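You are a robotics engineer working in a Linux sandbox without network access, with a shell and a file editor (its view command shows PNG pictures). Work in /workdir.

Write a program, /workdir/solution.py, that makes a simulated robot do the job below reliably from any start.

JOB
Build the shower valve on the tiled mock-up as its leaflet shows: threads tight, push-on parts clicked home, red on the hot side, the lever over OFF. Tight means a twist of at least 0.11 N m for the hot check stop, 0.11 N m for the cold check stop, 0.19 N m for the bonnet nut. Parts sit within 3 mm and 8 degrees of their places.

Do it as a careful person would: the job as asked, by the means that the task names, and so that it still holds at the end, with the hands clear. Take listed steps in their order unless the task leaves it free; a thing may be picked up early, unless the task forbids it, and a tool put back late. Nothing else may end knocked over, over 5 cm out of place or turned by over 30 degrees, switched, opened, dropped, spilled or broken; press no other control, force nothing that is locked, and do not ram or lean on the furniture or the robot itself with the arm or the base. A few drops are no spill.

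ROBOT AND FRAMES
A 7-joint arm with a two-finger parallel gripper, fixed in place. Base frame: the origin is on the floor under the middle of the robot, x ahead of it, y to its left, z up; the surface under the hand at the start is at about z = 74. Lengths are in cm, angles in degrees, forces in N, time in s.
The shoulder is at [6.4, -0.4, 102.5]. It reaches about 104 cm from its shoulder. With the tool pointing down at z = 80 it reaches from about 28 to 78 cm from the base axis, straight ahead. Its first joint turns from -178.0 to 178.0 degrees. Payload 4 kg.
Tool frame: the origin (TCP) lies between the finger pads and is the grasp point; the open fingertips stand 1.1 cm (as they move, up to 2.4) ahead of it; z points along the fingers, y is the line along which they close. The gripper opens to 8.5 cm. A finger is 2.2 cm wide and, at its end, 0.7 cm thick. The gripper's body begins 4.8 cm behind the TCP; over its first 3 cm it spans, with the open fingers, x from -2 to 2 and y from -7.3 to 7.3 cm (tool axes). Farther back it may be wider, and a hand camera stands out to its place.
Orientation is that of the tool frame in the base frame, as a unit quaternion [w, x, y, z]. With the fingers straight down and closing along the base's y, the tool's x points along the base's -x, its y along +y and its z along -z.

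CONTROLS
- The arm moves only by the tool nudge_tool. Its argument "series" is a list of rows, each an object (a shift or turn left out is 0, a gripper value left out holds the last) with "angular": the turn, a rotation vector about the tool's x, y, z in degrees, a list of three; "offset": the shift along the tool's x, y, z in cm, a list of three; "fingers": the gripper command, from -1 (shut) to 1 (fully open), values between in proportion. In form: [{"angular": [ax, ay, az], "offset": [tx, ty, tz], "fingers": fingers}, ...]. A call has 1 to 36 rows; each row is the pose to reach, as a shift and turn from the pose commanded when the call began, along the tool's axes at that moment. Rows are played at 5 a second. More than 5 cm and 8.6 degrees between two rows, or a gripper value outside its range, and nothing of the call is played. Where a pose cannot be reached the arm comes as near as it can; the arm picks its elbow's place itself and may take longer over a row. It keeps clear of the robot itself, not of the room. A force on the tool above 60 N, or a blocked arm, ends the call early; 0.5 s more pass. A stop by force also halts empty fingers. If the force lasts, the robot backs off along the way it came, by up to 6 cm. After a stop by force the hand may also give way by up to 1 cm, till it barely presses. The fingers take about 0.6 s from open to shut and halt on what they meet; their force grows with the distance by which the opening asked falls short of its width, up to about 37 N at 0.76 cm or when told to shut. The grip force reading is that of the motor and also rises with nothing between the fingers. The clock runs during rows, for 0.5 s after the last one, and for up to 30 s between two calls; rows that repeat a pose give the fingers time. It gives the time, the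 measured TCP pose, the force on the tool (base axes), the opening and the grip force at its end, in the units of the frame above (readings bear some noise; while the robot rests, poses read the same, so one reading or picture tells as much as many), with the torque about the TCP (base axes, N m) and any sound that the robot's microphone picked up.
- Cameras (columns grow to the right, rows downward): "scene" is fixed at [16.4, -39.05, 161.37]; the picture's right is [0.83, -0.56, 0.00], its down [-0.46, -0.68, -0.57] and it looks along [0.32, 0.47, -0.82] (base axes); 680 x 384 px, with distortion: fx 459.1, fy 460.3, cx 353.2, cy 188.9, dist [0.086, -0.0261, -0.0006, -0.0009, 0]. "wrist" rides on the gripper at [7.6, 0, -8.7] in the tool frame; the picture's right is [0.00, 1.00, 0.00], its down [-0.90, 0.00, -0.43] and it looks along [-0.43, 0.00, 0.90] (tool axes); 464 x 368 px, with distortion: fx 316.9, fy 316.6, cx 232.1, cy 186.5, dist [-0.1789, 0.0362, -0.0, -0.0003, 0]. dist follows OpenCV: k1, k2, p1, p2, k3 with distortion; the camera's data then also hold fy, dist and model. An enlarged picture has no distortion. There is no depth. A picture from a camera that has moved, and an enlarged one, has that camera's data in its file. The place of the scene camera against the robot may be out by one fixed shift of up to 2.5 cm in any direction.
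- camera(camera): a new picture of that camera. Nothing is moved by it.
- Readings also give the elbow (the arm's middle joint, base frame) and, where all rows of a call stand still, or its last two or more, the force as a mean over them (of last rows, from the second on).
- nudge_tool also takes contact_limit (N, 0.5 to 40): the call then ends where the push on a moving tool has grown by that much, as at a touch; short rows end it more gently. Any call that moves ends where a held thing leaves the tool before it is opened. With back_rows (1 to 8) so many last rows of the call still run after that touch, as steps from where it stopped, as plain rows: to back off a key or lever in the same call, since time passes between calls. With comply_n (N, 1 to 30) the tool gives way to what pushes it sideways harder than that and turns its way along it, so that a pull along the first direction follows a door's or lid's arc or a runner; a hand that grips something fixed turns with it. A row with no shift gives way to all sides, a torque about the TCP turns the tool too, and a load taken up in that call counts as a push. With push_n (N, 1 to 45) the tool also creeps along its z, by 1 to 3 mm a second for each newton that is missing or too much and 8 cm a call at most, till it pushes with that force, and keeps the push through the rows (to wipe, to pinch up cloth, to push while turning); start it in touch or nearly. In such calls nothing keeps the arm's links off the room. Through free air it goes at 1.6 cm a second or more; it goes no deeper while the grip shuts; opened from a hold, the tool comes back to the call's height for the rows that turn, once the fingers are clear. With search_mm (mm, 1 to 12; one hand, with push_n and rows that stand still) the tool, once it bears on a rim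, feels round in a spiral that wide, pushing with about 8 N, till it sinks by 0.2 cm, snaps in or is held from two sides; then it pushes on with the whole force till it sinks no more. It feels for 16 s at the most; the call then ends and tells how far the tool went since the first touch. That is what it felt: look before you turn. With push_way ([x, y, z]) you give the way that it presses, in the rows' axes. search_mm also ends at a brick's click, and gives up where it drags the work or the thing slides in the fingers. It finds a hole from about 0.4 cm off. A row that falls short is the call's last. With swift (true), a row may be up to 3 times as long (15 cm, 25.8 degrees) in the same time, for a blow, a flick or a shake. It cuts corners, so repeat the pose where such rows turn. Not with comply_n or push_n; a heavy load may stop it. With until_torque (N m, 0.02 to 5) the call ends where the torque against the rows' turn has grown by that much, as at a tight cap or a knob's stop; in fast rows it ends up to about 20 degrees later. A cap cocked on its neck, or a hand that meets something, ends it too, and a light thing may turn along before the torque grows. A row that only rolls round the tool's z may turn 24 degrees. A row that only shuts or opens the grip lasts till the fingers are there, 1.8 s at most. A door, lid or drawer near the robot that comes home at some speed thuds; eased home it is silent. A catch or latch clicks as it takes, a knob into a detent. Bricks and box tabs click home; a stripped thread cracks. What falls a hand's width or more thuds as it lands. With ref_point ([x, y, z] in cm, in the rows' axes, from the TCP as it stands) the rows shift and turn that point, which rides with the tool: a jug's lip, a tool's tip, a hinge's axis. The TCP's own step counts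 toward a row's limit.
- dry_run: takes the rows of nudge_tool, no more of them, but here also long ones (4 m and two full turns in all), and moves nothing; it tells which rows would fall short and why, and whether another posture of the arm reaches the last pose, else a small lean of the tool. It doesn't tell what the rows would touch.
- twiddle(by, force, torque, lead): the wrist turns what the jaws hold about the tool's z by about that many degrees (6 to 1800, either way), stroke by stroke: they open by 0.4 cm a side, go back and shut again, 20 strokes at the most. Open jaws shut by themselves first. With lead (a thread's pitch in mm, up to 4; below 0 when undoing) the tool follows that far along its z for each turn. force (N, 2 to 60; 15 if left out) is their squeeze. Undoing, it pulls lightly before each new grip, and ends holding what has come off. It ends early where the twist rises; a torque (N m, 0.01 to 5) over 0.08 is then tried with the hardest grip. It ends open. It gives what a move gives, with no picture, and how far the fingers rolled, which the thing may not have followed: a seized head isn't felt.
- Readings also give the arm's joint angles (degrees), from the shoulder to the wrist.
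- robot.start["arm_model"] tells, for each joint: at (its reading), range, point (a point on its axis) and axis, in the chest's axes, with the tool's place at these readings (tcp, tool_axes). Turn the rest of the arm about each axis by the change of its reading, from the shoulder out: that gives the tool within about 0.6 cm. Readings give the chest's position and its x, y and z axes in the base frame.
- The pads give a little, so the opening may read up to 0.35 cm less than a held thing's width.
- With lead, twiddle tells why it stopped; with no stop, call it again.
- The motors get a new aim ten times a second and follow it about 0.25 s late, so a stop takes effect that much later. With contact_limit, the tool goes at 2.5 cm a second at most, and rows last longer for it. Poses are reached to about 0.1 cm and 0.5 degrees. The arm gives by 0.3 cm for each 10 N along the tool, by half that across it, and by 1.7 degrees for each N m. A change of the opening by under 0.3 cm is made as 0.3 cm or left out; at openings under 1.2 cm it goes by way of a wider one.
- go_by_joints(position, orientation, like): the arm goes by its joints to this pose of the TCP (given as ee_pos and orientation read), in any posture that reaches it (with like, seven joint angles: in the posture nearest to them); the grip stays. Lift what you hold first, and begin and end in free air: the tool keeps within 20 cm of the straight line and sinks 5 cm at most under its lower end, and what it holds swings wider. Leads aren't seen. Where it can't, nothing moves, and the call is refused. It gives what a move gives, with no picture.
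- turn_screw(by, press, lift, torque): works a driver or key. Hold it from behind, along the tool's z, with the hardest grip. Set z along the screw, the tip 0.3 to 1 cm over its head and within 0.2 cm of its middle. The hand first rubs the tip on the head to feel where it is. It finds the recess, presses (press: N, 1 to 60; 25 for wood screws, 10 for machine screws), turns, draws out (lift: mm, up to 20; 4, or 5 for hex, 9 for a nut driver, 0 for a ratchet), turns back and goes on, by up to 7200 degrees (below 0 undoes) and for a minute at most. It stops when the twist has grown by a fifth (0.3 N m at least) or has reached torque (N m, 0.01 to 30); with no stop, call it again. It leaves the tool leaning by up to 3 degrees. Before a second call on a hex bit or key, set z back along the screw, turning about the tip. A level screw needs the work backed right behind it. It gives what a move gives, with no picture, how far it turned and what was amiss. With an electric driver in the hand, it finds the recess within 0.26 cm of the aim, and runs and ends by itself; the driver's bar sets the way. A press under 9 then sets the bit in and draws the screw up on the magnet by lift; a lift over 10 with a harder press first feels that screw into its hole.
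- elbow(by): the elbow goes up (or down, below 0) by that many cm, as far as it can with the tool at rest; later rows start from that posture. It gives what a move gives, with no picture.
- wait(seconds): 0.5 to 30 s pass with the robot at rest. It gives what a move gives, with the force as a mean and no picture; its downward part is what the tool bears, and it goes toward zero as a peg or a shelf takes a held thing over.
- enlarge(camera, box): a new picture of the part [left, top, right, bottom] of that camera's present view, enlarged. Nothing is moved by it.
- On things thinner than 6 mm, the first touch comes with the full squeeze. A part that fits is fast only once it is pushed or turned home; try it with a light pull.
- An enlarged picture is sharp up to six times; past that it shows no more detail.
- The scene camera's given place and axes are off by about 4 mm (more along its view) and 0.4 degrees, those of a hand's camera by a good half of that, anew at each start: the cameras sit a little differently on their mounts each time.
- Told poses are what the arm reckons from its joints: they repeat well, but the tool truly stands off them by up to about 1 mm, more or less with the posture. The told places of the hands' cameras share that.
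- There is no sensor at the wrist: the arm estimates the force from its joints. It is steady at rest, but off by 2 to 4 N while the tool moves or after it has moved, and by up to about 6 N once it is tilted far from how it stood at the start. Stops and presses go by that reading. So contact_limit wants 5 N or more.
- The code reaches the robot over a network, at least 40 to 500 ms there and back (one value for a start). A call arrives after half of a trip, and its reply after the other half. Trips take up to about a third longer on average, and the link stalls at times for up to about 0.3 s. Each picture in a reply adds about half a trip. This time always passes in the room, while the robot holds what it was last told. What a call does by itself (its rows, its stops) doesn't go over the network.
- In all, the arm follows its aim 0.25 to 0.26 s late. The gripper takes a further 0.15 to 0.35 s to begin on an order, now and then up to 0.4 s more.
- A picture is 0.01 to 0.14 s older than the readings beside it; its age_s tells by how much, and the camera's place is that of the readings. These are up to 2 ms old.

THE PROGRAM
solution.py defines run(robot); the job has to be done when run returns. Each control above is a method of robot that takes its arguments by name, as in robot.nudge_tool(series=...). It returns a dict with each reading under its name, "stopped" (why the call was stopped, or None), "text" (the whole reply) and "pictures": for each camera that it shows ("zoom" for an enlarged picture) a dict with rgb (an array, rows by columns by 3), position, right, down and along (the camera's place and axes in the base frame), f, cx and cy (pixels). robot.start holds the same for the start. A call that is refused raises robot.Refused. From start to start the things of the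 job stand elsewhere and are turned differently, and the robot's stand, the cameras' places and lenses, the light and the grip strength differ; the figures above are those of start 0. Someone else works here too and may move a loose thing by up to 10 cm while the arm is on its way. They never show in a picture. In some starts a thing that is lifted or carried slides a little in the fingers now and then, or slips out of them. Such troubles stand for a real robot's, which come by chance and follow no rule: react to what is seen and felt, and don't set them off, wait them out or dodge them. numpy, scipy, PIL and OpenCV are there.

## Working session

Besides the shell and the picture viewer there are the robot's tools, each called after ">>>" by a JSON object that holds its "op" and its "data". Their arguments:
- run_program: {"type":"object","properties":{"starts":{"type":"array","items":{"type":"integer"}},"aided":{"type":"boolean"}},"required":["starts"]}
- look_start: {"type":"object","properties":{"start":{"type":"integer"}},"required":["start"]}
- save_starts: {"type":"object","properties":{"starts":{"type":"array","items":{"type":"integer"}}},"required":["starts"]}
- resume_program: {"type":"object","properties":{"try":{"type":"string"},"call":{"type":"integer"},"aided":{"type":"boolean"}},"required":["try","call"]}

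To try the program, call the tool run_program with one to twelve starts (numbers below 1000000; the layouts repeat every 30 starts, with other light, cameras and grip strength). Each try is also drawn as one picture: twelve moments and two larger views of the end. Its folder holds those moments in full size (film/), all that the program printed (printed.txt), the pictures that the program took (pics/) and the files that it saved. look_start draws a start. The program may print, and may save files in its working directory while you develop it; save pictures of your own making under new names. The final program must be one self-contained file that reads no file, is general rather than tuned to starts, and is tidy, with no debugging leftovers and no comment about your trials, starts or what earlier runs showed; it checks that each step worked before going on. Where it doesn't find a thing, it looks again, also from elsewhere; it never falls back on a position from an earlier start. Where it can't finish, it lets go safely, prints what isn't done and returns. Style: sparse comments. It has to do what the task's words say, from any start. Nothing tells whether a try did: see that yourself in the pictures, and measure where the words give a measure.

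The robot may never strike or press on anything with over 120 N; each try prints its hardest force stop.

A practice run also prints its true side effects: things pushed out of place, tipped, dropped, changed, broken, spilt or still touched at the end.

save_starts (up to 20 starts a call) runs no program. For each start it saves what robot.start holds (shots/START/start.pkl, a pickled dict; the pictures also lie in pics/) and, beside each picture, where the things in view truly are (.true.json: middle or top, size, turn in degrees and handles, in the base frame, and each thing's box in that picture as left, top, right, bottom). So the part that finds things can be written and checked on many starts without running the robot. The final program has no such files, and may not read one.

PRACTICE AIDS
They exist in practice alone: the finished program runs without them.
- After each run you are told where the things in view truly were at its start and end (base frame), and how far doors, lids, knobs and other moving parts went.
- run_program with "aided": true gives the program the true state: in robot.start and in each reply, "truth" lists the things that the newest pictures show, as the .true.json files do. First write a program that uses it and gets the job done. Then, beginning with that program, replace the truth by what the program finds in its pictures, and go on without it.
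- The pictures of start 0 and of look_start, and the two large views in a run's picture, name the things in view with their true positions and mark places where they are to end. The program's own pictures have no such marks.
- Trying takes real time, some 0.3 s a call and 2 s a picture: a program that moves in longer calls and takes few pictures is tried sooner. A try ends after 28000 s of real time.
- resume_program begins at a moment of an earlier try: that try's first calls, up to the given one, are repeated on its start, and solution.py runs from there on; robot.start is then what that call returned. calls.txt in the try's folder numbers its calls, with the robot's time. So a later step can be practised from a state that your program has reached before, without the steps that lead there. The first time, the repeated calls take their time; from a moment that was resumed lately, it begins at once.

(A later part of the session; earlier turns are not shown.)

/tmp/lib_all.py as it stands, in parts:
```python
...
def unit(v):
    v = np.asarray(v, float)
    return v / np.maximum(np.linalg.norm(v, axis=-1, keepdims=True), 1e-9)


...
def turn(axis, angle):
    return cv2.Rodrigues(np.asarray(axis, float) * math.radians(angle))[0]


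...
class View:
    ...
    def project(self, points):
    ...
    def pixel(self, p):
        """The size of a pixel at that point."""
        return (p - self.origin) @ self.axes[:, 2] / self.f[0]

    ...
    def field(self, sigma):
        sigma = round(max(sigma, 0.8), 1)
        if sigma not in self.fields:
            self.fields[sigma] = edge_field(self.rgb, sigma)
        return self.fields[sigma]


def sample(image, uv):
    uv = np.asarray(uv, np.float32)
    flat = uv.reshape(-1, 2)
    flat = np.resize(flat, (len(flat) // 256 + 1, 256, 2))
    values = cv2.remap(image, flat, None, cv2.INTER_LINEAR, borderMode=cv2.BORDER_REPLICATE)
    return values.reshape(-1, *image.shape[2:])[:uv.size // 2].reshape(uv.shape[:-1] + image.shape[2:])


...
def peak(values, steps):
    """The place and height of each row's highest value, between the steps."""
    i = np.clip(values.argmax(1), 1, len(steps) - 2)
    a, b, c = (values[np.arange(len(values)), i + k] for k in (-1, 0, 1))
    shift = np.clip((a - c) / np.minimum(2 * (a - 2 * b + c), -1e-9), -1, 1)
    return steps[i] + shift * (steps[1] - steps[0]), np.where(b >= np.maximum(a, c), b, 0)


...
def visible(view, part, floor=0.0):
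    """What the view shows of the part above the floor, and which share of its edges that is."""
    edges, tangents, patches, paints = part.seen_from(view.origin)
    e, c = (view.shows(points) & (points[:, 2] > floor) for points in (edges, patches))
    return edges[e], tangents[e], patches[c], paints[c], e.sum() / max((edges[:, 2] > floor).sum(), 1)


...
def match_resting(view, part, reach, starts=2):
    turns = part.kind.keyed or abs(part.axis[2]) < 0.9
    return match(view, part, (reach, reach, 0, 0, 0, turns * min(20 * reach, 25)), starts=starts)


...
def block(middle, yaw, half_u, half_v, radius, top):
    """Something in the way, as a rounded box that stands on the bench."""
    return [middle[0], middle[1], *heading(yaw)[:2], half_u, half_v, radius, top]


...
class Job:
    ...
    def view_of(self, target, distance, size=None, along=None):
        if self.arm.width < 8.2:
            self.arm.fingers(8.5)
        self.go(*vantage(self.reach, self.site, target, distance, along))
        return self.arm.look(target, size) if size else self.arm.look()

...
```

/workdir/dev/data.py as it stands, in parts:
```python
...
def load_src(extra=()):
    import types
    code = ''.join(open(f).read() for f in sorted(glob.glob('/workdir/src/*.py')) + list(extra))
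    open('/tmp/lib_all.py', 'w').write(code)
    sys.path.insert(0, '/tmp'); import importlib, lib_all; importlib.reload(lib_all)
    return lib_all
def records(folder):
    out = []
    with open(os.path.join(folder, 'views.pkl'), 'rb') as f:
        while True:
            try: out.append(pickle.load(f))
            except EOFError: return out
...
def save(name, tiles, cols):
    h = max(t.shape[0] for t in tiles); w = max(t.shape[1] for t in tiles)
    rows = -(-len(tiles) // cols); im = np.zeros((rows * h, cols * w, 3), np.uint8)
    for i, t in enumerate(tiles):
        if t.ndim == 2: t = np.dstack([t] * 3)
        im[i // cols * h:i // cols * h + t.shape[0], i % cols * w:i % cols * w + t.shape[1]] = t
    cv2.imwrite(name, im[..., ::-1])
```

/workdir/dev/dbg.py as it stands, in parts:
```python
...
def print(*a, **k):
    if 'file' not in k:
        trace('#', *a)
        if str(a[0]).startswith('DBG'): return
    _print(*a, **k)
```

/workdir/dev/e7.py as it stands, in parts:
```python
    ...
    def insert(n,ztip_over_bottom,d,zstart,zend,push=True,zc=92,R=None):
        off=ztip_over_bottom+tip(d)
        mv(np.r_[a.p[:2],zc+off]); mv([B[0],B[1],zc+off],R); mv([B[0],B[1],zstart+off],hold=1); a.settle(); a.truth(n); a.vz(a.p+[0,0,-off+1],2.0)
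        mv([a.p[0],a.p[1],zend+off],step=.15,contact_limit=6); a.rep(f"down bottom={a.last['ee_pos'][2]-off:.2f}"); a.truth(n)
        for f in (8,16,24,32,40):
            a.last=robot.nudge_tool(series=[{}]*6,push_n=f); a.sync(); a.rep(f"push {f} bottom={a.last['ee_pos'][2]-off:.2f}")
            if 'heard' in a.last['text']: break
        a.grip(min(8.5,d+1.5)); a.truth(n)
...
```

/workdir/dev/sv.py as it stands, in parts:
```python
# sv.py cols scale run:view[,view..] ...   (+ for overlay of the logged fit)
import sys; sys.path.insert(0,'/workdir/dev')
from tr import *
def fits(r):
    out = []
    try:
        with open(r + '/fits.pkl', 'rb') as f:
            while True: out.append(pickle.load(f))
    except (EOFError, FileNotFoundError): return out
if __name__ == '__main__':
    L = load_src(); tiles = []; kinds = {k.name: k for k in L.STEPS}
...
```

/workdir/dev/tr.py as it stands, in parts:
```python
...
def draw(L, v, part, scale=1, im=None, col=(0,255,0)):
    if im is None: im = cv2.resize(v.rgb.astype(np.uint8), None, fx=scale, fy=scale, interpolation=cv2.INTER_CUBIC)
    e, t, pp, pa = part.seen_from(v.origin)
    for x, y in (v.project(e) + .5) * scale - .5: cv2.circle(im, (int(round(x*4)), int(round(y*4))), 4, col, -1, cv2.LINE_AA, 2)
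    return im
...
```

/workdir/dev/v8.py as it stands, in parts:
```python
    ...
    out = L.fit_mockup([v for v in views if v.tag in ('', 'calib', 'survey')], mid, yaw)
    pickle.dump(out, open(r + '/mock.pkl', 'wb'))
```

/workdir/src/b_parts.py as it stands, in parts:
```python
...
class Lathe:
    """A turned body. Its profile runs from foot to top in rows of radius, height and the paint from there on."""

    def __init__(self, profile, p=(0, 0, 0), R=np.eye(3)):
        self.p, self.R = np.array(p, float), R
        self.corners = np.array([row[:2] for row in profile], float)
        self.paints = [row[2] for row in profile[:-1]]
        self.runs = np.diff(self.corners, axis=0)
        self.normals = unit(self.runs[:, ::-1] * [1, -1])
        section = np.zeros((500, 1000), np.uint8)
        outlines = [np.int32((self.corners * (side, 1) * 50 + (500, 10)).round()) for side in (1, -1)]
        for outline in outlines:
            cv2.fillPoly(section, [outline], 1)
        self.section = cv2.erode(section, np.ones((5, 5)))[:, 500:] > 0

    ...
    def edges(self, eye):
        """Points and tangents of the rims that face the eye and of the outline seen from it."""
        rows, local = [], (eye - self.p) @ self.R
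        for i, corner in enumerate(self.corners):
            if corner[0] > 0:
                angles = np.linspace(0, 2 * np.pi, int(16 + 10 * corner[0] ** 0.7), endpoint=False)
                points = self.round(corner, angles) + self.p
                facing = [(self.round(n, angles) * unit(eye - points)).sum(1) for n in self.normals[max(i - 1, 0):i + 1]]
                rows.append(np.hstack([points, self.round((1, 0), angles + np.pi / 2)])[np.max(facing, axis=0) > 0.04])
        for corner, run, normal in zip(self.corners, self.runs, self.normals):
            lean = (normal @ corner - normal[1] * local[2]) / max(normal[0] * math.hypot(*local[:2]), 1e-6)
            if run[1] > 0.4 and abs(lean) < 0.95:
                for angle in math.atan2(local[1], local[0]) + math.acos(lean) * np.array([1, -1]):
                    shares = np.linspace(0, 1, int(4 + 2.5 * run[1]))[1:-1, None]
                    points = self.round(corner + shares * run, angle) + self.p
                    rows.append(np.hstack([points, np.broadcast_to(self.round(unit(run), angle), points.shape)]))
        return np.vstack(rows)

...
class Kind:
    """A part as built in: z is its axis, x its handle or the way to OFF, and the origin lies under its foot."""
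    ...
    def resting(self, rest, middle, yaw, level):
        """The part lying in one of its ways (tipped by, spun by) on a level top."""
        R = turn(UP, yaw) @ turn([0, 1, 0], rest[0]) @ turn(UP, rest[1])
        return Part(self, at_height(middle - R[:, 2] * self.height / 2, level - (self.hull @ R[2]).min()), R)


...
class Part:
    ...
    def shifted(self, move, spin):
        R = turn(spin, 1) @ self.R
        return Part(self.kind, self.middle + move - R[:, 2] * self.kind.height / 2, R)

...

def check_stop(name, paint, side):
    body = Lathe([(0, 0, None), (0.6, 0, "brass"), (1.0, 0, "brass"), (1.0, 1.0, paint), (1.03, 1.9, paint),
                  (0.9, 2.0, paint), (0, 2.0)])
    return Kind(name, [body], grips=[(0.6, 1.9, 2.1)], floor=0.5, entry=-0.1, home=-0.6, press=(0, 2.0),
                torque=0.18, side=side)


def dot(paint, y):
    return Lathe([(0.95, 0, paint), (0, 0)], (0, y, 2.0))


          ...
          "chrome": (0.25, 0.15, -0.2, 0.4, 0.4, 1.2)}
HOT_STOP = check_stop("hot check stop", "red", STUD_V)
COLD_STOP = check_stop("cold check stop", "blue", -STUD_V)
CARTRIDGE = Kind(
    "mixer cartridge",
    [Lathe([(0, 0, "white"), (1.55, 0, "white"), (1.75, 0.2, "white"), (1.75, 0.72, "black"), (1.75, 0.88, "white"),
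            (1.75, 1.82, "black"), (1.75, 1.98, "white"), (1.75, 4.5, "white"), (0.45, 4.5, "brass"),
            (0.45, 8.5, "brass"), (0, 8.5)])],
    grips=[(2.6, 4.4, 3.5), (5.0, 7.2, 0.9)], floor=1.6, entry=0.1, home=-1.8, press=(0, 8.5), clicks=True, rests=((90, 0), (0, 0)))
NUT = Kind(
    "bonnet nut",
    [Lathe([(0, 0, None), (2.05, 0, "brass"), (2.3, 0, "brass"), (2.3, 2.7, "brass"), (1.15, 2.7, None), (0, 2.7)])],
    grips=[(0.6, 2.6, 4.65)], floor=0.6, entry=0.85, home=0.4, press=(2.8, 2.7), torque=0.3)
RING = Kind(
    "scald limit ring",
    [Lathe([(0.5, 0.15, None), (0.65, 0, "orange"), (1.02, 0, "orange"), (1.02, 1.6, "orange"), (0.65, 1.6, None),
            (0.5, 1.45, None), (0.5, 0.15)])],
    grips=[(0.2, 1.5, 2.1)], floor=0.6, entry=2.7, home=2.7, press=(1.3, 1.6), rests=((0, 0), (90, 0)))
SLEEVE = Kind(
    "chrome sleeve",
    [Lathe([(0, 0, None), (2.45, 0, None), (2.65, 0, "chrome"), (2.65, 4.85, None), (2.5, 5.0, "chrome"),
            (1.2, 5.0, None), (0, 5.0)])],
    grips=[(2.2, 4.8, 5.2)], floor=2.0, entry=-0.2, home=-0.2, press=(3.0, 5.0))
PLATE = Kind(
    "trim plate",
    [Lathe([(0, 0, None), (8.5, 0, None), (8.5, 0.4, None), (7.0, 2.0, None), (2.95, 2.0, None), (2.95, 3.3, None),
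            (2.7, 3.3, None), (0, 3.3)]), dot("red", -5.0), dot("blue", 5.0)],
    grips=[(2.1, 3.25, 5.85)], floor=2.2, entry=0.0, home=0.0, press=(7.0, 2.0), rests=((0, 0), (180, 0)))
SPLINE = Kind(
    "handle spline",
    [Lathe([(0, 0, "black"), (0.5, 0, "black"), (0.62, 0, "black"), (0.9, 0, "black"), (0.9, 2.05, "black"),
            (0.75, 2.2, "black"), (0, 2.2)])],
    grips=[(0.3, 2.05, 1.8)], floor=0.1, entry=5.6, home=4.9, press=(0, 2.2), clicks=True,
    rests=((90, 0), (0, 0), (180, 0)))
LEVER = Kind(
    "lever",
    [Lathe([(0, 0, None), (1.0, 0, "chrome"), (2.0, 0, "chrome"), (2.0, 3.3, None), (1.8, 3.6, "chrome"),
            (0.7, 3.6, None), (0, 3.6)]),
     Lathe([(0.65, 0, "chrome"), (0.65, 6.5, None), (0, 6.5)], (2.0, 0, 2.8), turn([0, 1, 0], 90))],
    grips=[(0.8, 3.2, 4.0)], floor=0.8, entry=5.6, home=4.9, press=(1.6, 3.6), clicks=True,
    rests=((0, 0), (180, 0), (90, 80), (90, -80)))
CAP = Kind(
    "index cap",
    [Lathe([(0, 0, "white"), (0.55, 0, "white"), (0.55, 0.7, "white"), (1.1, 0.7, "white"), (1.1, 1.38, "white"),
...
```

View /workdir/pics/m2.png

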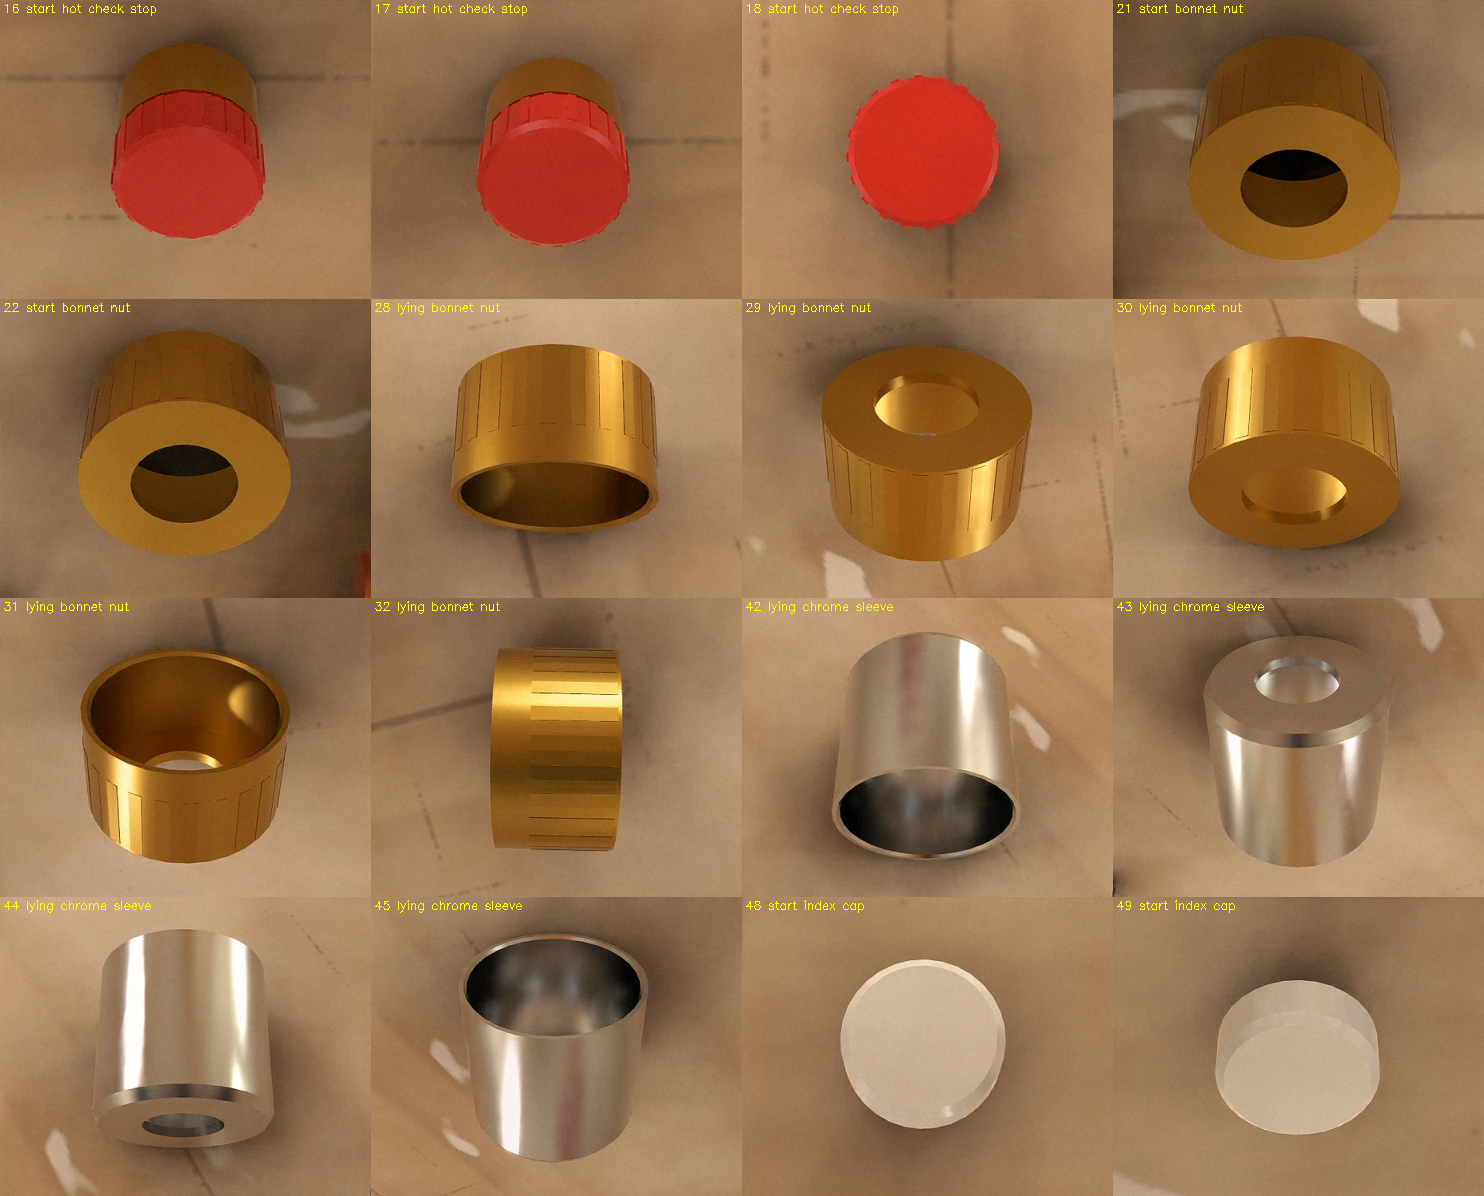

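View /workdir/pics/m.png

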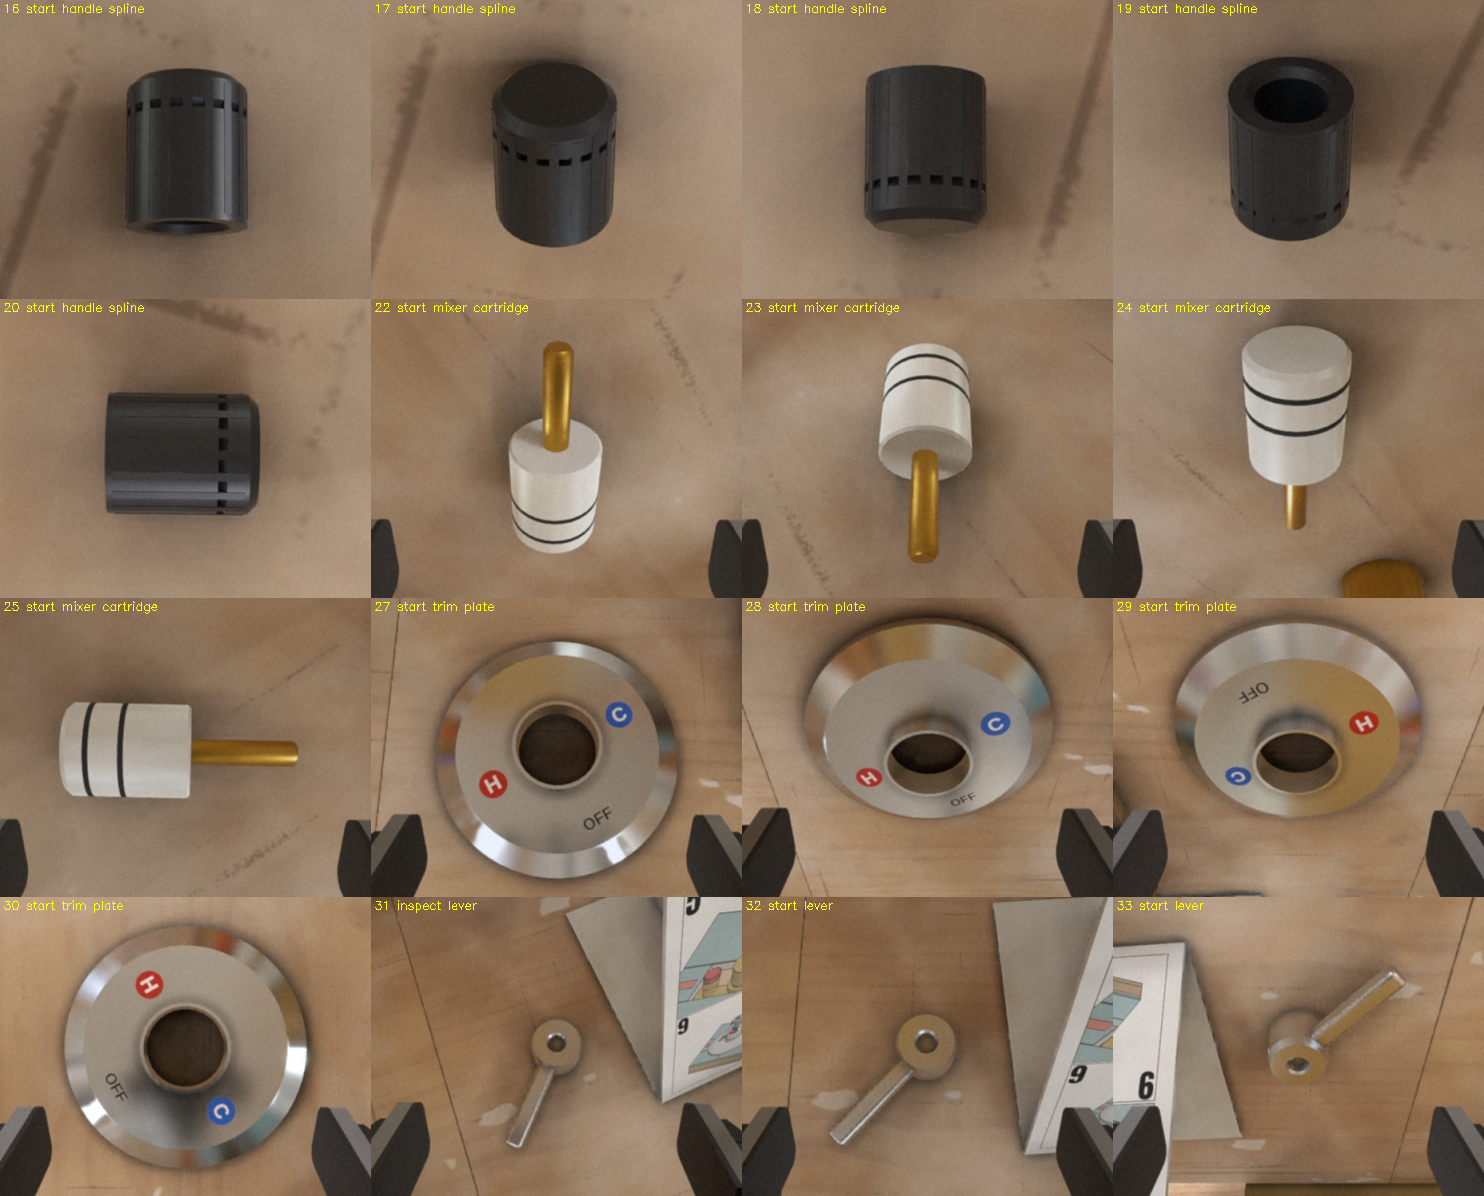

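```bash
cd /workdir && python3 - <<'EOF'
s = open('src/b_parts.py').read()
s = s.replace('''"""A turned body. Its profile runs from foot to top in rows of radius, height and the paint from there on."""''',
 '''"""A turned body. Its profile runs round its section, outside up, in rows of radius, height and the paint from there on."""''')
s = s.replace('''        self.paints = [row[2] for row in profile[:-1]]
        self.runs = np.diff(self.corners, axis=0)
''', '''        self.paints = [row[2] if len(row) > 2 else None for row in profile]
        self.runs = np.roll(self.corners, -1, axis=0) - self.corners
''')
s = s.replace("for n in self.normals[max(i - 1, 0):i + 1]]", "for n in self.normals[[i - 1, i]]]")
a = s.index('def check_stop'); b = s.index('def dot')
s = s[:a] + '''def check_stop(name, paint, side):
    body = Lathe([(0, 0.9), (0.62, 0.9), (0.62, 0, "brass"), (1.0, 0, "brass"), (1.0, 1.0, paint), (1.04, 1.9, paint),
                  (0.93, 2.0, paint), (0, 2.0)])
    return Kind(name, [body], grips=[(0.6, 1.9, 2.1)], floor=0.5, entry=-0.1, home=-0.6, press=(0, 2.0),
                torque=0.18, side=side)


''' + s[b:]
a = s.index('CARTRIDGE = Kind(')
s = s[:a] + '''CARTRIDGE = Kind(
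    "mixer cartridge",
    [Lathe([(0, 0, "white"), (1.55, 0, "white"), (1.75, 0.25, "white"), (1.75, 0.72, "black"), (1.75, 0.88, "white"),
            (1.75, 1.92, "black"), (1.75, 2.08, "white"), (1.75, 4.5, "white"), (0.45, 4.5, "brass"),
            (0.45, 8.45, "brass"), (0, 8.45)])],
    grips=[(2.6, 4.4, 3.5), (5.0, 7.2, 0.9)], floor=1.6, entry=0.1, home=-1.8, press=(1.7, 4.5), clicks=True,
    rests=((90, 0), (0, 0)))
NUT = Kind(
    "bonnet nut",
    [Lathe([(2.15, 0), (2.3, 0, "brass"), (2.3, 2.7, "brass"), (1.15, 2.7), (1.15, 2.4, "brass"), (2.15, 2.4)])],
    grips=[(0.6, 2.6, 4.65)], floor=0.6, entry=0.85, home=0.4, press=(2.8, 2.7), torque=0.3)
RING = Kind(
    "scald limit ring",
    [Lathe([(0.5, 0.15), (0.65, 0, "orange"), (1.02, 0, "orange"), (1.02, 1.6, "orange"), (0.65, 1.6), (0.5, 1.45)])],
    grips=[(0.2, 1.5, 2.1)], floor=0.6, entry=2.7, home=2.7, press=(1.3, 1.6), rests=((0, 0), (90, 0)))
SLEEVE = Kind(
    "chrome sleeve",
    [Lathe([(2.5, 0), (2.65, 0, "chrome"), (2.65, 4.75), (2.45, 5.0, "chrome"), (1.2, 5.0), (1.2, 4.7), (2.5, 4.7)])],
    grips=[(2.2, 4.8, 5.2)], floor=2.0, entry=-0.2, home=-0.2, press=(3.0, 5.0))
PLATE = Kind(
    "trim plate",
    [Lathe([(2.7, 0), (8.5, 0), (8.5, 0.3), (7.0, 1.5), (2.95, 1.5), (2.95, 3.3), (2.7, 3.3)]),
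     dot("red", -5.0), dot("blue", 5.0)],
    grips=[(2.1, 3.25, 5.85)], floor=2.2, entry=0.0, home=0.0, press=(7.0, 2.0), rests=((0, 0), (180, 0)))
SPLINE = Kind(
    "handle spline",
    [Lathe([(0, 1.6), (0.5, 1.6), (0.5, 0.15), (0.65, 0, "black"), (0.9, 0, "black"), (0.9, 2.05, "black"),
            (0.75, 2.2, "black"), (0, 2.2)])],
    grips=[(0.3, 2.05, 1.8)], floor=0.1, entry=5.2, home=5.1, press=(0, 2.2), clicks=True,
    rests=((90, 0), (0, 0), (180, 0)))
LEVER = Kind(
    "lever",
    [Lathe([(0.95, 2.2), (0.95, 0, "chrome"), (2.0, 0, "chrome"), (2.0, 3.4), (1.8, 3.6, "chrome"), (0.75, 3.6),
            (0.6, 3.45), (0.6, 2.2)]),
     Lathe([(0, 0), (0.65, 0, "chrome"), (0.65, 6.5), (0, 6.5)], (2.0, 0, 2.8), turn([0, 1, 0], 90))],
    grips=[(0.8, 3.2, 4.0)], floor=0.8, entry=5.2, home=5.1, press=(1.6, 3.6), clicks=True,
    rests=((0, 0), (180, 0), (90, 80), (90, -80)))
CAP = Kind(
    "index cap",
    [Lathe([(0, 0, "white"), (0.45, 0), (0.55, 0.1, "white"), (0.55, 0.7, "white"), (0.98, 0.7), (1.1, 0.82, "white"),
            (1.1, 1.38), (0.98, 1.5, "white"), (0, 1.5)])],
    grips=[(0.7, 1.4, 2.2)], floor=0.6, entry=8.1, home=8.0, press=(0, 1.5), clicks=True)
STEPS = [HOT_STOP, COLD_STOP, CARTRIDGE, NUT, RING, SLEEVE, PLATE, SPLINE, LEVER, CAP]
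'''
s = s.replace("return Lathe([(0.95, 0, paint), (0, 0)], (0, y, 2.0))", "return Lathe([(0.95, 0, paint), (0, 0)], (0, y, 1.5))")
open('src/b_parts.py', 'w').write(s)
EOF
cat > dev/fitdims.py <<'EOF'
# joint fit of profile corners and poses
import sys; sys.path.insert(0,'/workdir/dev')
from sv import *
from scipy.optimize import least_squares
np.set_printoptions(precision=3, suppress=True, linewidth=200)
L = load_src(); kinds = {k.name: k for k in L.STEPS}
def gather(runs, names, skip=()):
    out = []
    for r in runs:
        r = 'runs/' + r; recs = records(r); mid, yaw, *_ = pickle.load(open(r + '/mock.pkl', 'rb')); done = set()
        for i, what, name, p, R, score in fits(r):
            if name in names and what in ('inspect', 'hover', 'around') and score > 0.25 and i not in done and (r[5:], i) not in skip:
                done.add(i); v = view_of(L, recs[i]); v.tile = recs[i]['tile']; v.mockup = np.array([L.block(mid, yaw, 11, 11, 0, L.TILE)]); v.name = f'{r[5:]}:{i}'
                out.append([v, L.Part(kinds[name], p, R)])
    return out
def offsets(v, edges, tangents, pixel, reach):
    _, smooth, grain = v.field(0.015 / pixel)
    uv, normals = v.normals(edges, tangents); steps = np.linspace(-reach, reach, 33)
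    slope = np.linalg.norm(np.gradient(L.sample(smooth, uv[:, None] + steps[:, None] / pixel * normals[:, None]), steps / pixel, axis=1), axis=-1)
    crest = (slope >= np.roll(slope, 1, 1)) & (slope >= np.roll(slope, -1, 1)) & (abs(steps) < reach)
    merit = crest * slope / (slope + 2 * grain) * np.exp(-(steps / reach) ** 2 * 1.5)
    off, h = L.peak(slope * (abs(np.arange(33) - merit.argmax(1)[:, None]) <= 1), steps)
    return uv, normals, off, h ** 2 / (h ** 2 + 4 * grain ** 2)
def fit(data, fixed, reaches=(.2, .15, .12, .1, .08, .06, .06), prior=0.15):
    kind = data[0][1].kind; C0 = kind.bodies[0].corners.copy(); C = C0.copy(); n = len(C); paints = kind.bodies[0].paints
    for reach in reaches:
        rows, rhs, W = [], [], []
        for k, (v, part) in enumerate(data):
            e, t, *_ = L.visible(v, part); pixel = v.pixel(part.middle)
            uv, nor, off, trust = offsets(v, e, t, pixel, reach)
            loc = (e - part.p) @ part.R; rh = np.column_stack([np.hypot(loc[:, 0], loc[:, 1]), loc[:, 2]])
            runs = np.roll(C, -1, 0) - C
            s = np.clip(((rh[:, None] - C) * runs).sum(-1) / np.maximum((runs ** 2).sum(1), 1e-9), 0, 1)
            d = np.linalg.norm(rh[:, None] - C - s[..., None] * runs, axis=-1); j = d.argmin(1); s = s[np.arange(len(j)), j]; own = d.min(1) < 1e-4
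            eff = lambda m: ((v.project(e + 0.01 * m) - uv) * nor).sum(1) * pixel * 100
            rad = eff(L.unit(loc * [1, 1, 0]) @ part.R.T); ax = eff(part.axis)
            J = np.zeros((len(e), 2 * n + 4 * len(data))); I = np.arange(len(e))
            for jj, w in ((j, 1 - s), ((j + 1) % n, s)):
                J[I, 2 * jj] += w * rad * own; J[I, 2 * jj + 1] += w * ax * own
            for a, m in enumerate([np.eye(3)[0], np.eye(3)[1], L.UP, np.cross(np.radians(L.UP), e - part.middle)]): J[:, 2 * n + 4 * k + a] = eff(m)
            rows.append(J); rhs.append(off); W.append(trust * min(1, .03 / pixel))
        J, b, W = np.vstack(rows), np.concatenate(rhs), np.concatenate(W)
        P = np.r_[np.full(2 * n, (0.03 / prior) ** 2 * 4), np.tile([1e-3, 1e-3, 1e3, 1e-4], len(data))]
        for i, a in fixed: P[2 * (i % n) + a] = 1e7
        P[:2 * n:2][C0[:, 0] == 0] = 1e7
        x = np.zeros(J.shape[1]); tot = np.r_[(C - C0).ravel(), np.zeros(4 * len(data))]
        for _ in range(6):
            w = W / (1 + ((J @ x - b) / (reach / 3)) ** 2)
            H = J.T * w @ J + np.diag(P); x = np.linalg.solve(H, J.T @ (w * b) - P * tot)
        C = C + x[:2 * n].reshape(-1, 2)
        for kk in {d[1].kind for d in data}: kk.bodies[0] = L.Lathe([(*c, p) for c, p in zip(C, kk.bodies[0].paints)])
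        for k, d in enumerate(data):
            m = x[2 * n + 4 * k:][:4]; d[1] = d[1].shifted(m[:3] * [1, 1, 0], L.UP * m[3])
    sd = np.sqrt(np.diag(np.linalg.inv(H)))[:2 * n].reshape(-1, 2) * 0.03
    print(kind.name, len(data), 'views')
    for c0, c, s in zip(C0, C, sd): print('  ', c0, '->', c, '+-', s)
    return data
def show(data, step=1, cols=4):
    tiles = []
    for v, part in data[::step][:16]:
        sc = .8 * 464 / v.rgb.shape[1]; im = draw(L, v, part, sc); cv2.putText(im, v.name, (3, 12), 0, 0.4, (255, 255, 0), 1); tiles.append(im)
    save('pics/m.png', tiles, cols)
RUNS = ['015_start0', '015_start1', '015_start11', '015_start2', '016_start0', '016_start1', '016_start2', '017_start0', '017_start1']
if __name__ == '__main__':
    fit(gather(RUNS, ['hot check stop', 'cold check stop']), [(3, 1), (2, 1)])
    fit(gather(RUNS, ['mixer cartridge']), [(0, 1), (1, 1)])
    fit(gather(RUNS, ['bonnet nut']), [(0, 1), (1, 1)])
    fit(gather(RUNS, ['scald limit ring']), [(1, 1), (2, 1)])
    fit(gather(RUNS, ['chrome sleeve'], [('016_start0', 35), ('016_start0', 36)]), [(0, 1), (1, 1)])
    fit(gather(RUNS, ['handle spline']), [(3, 1), (4, 1)])
EOF
python3 dev/fitdims.py
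```

```text
hot check stop 34 views
   [0.  0.9] -> [0.  0.9] +- [0.    0.075]
   [0.62 0.9 ] -> [0.62 0.9 ] +- [0.075 0.075]
   [0.62 0.  ] -> [ 0.62 -0.  ] +- [0.075 0.   ]
   [1. 0.] -> [ 1.054 -0.   ] +- [0.003 0.   ]
   [1. 1.] -> [1.038 1.065] +- [0.002 0.014]
   [1.04 1.9 ] -> [1.063 1.9  ] +- [0.001 0.011]
   [0.93 2.  ] -> [0.997 2.036] +- [0.002 0.01 ]
   [0. 2.] -> [0.    1.998] +- [0.    0.021]
mixer cartridge 20 views
   [0. 0.] -> [-0.  0.] +- [0. 0.]
   [1.55 0.  ] -> [1.576 0.   ] +- [0.005 0.   ]
   [1.75 0.25] -> [1.742 0.197] +- [0.003 0.005]
   [1.75 0.72] -> [1.748 0.808] +- [0.003 0.005]
   [1.75 0.88] -> [1.752 0.812] +- [0.003 0.005]
   [1.75 1.92] -> [1.751 2.01 ] +- [0.003 0.005]
   [1.75 2.08] -> [1.753 2.012] +- [0.002 0.005]
   [1.75 4.5 ] -> [1.751 4.434] +- [0.002 0.005]
   [0.45 4.5 ] -> [0.474 4.515] +- [0.003 0.006]
   [0.45 8.45] -> [0.438 8.459] +- [0.002 0.005]
   [0.   8.45] -> [-0.     8.438] +- [0.   0.01]
bonnet nut 27 views
   [2.15 0.  ] -> [2.17 0.  ] +- [0.005 0.   ]
   [2.3 0. ] -> [ 2.342 -0.   ] +- [0.003 0.   ]
   [2.3 2.7] -> [2.346 2.677] +- [0.001 0.005]
   [1.15 2.7 ] -> [1.18  2.682] +- [0.001 0.006]
   [1.15 2.4 ] -> [1.19 2.38] +- [0.003 0.008]
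   [2.15 2.4 ] -> [2.162 2.378] +- [0.048 0.039]
scald limit ring 12 views
   [0.5  0.15] -> [0.547 0.14 ] +- [0.004 0.009]
   [0.65 0.  ] -> [0.538 0.   ] +- [0.003 0.   ]
   [1.02 0.  ] -> [ 1.056 -0.   ] +- [0.002 0.   ]
   [1.02 1.6 ] -> [1.05  1.585] +- [0.003 0.009]
   [0.65 1.6 ] -> [0.692 1.6  ] +- [0.005 0.013]
   [0.5  1.45] -> [0.545 1.431] +- [0.003 0.011]
chrome sleeve 14 views
   [2.5 0. ] -> [2.416 0.   ] +- [0.005 0.   ]
   [2.65 0.  ] -> [ 2.623 -0.   ] +- [0.003 0.   ]
   [2.65 4.75] -> [2.626 4.684] +- [0.002 0.006]
   [2.45 5.  ] -> [2.445 4.991] +- [0.002 0.006]
   [1.2 5. ] -> [1.187 4.991] +- [0.002 0.006]
   [1.2 4.7] -> [1.196 4.69 ] +- [0.004 0.008]
   [2.5 4.7] -> [2.486 4.716] +- [0.047 0.035]
handle spline 8 views
   [0.  1.6] -> [0.  1.6] +- [0.    0.075]
   [0.5 1.6] -> [0.5 1.6] +- [0.075 0.075]
   [0.5  0.15] -> [0.532 0.127] +- [0.01  0.011]
   [0.65 0.  ] -> [ 0.646 -0.   ] +- [0.011 0.   ]
   [0.9 0. ] -> [0.901 0.   ] +- [0.004 0.   ]
   [0.9  2.05] -> [0.904 2.056] +- [0.004 0.007]
   [0.75 2.2 ] -> [0.757 2.198] +- [0.005 0.006]
   [0.  2.2] -> [0.  2.2] +- [0.    0.075]
```

```bash
cd /workdir && python3 - <<'EOF'
s = open('src/b_parts.py').read()
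s = s.replace('''(1.0, 0, "brass"), (1.0, 1.0, paint), (1.04, 1.9, paint),
                  (0.93, 2.0, paint), (0, 2.0)])''', '''(1.05, 0, "brass"), (1.05, 1.07, paint), (1.06, 1.89, paint),
                  (0.98, 2.01, paint), (0, 2.01)])''')
s = s.replace('''(1.55, 0, "white"), (1.75, 0.25, "white"), (1.75, 0.72, "black"), (1.75, 0.88, "white"),
            (1.75, 1.92, "black"), (1.75, 2.08, "white"), (1.75, 4.5, "white"), (0.45, 4.5, "brass"),
            (0.45, 8.45, "brass"), (0, 8.45)])''', '''(1.57, 0, "white"), (1.75, 0.2, "white"), (1.75, 0.73, "black"), (1.75, 0.88, "white"),
            (1.75, 1.93, "black"), (1.75, 2.08, "white"), (1.75, 4.44, "white"), (0.47, 4.5, "brass"),
            (0.45, 8.46, "brass"), (0, 8.46)])''')
s = s.replace('[(2.15, 0), (2.3, 0, "brass"), (2.3, 2.7, "brass"), (1.15, 2.7), (1.15, 2.4, "brass"), (2.15, 2.4)]', '[(2.17, 0), (2.34, 0, "brass"), (2.34, 2.68, "brass"), (1.18, 2.68), (1.18, 2.38, "brass"), (2.17, 2.38)]')
s = s.replace('[(0.5, 0.15), (0.65, 0, "orange"), (1.02, 0, "orange"), (1.02, 1.6, "orange"), (0.65, 1.6), (0.5, 1.45)]', '[(0.54, 0.15), (0.69, 0, "orange"), (1.05, 0, "orange"), (1.05, 1.6, "orange"), (0.69, 1.6), (0.54, 1.45)]')
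s = s.replace('[(2.5, 0), (2.65, 0, "chrome"), (2.65, 4.75), (2.45, 5.0, "chrome"), (1.2, 5.0), (1.2, 4.7), (2.5, 4.7)]', '[(2.42, 0), (2.62, 0, "chrome"), (2.62, 4.7), (2.44, 5.0, "chrome"), (1.19, 5.0), (1.19, 4.7), (2.42, 4.7)]')
s = s.replace('(0, 1.6), (0.5, 1.6), (0.5, 0.15), (0.65, 0, "black")', '(0, 1.6), (0.52, 1.6), (0.52, 0.13), (0.65, 0, "black")')
open('src/b_parts.py', 'w').write(s)
EOF
cat > dev/f2.py <<'EOF'
import sys; sys.path.insert(0,'/workdir/dev')
from fitdims import *
a = fit(gather(RUNS, ['trim plate']), [(0, 1), (1, 1)], (.4, .3, .2, .2, .15, .1, .1), 0.4)
b = fit(gather(RUNS, ['lever']), [(1, 1), (2, 1)], (.2, .2, .15, .1, .1))
c = gather(RUNS, ['index cap'])
for d in c:
    if d[0].name in ('016_start0:58', '016_start0:59'): d[1] = L.match_resting(d[0], L.CAP.resting((180, 0), d[1].middle, 0, 74), 0.4)
c = fit(c, [(0, 1), (1, 1)], (.1, .08, .06, .05, .05, .04))
show(a[:6] + b[:4] + c[:6])
EOF
python3 dev/f2.py
```

```text
trim plate 7 views
   [2.7 0. ] -> [2.846 0.   ] +- [0.006 0.   ]
   [8.5 0. ] -> [8.255 0.   ] +- [0.015 0.   ]
   [8.5 0.3] -> [8.536 0.802] +- [0.005 0.015]
   [7.  1.5] -> [6.924 1.872] +- [0.005 0.014]
   [2.95 1.5 ] -> [2.756 1.138] +- [0.004 0.016]
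   [2.95 3.3 ] -> [2.927 3.217] +- [0.003 0.013]
   [2.7 3.3] -> [2.686 3.227] +- [0.003 0.013]
lever 5 views
   [0.95 2.2 ] -> [0.95 2.2 ] +- [0.075 0.075]
   [0.95 0.  ] -> [1.014 0.   ] +- [0.016 0.   ]
   [2. 0.] -> [1.983 0.   ] +- [0.008 0.   ]
   [2.  3.4] -> [1.987 3.142] +- [0.005 0.026]
   [1.8 3.6] -> [1.793 3.671] +- [0.004 0.019]
   [0.75 3.6 ] -> [0.754 3.683] +- [0.004 0.018]
   [0.6  3.45] -> [0.655 3.398] +- [0.005 0.022]
   [0.6 2.2] -> [0.702 2.154] +- [0.015 0.046]
index cap 8 views
   [0. 0.] -> [0. 0.] +- [0. 0.]
   [0.45 0.  ] -> [0.495 0.   ] +- [0.006 0.   ]
   [0.55 0.1 ] -> [0.498 0.008] +- [0.006 0.029]
   [0.55 0.7 ] -> [0.578 0.709] +- [0.008 0.043]
   [0.98 0.7 ] -> [0.979 0.637] +- [0.005 0.029]
   [1.1  0.82] -> [1.103 0.77 ] +- [0.004 0.026]
   [1.1  1.38] -> [1.097 1.412] +- [0.003 0.024]
   [0.98 1.5 ] -> [0.975 1.541] +- [0.004 0.023]
   [0.  1.5] -> [0.  1.5] +- [0.    0.075]
```

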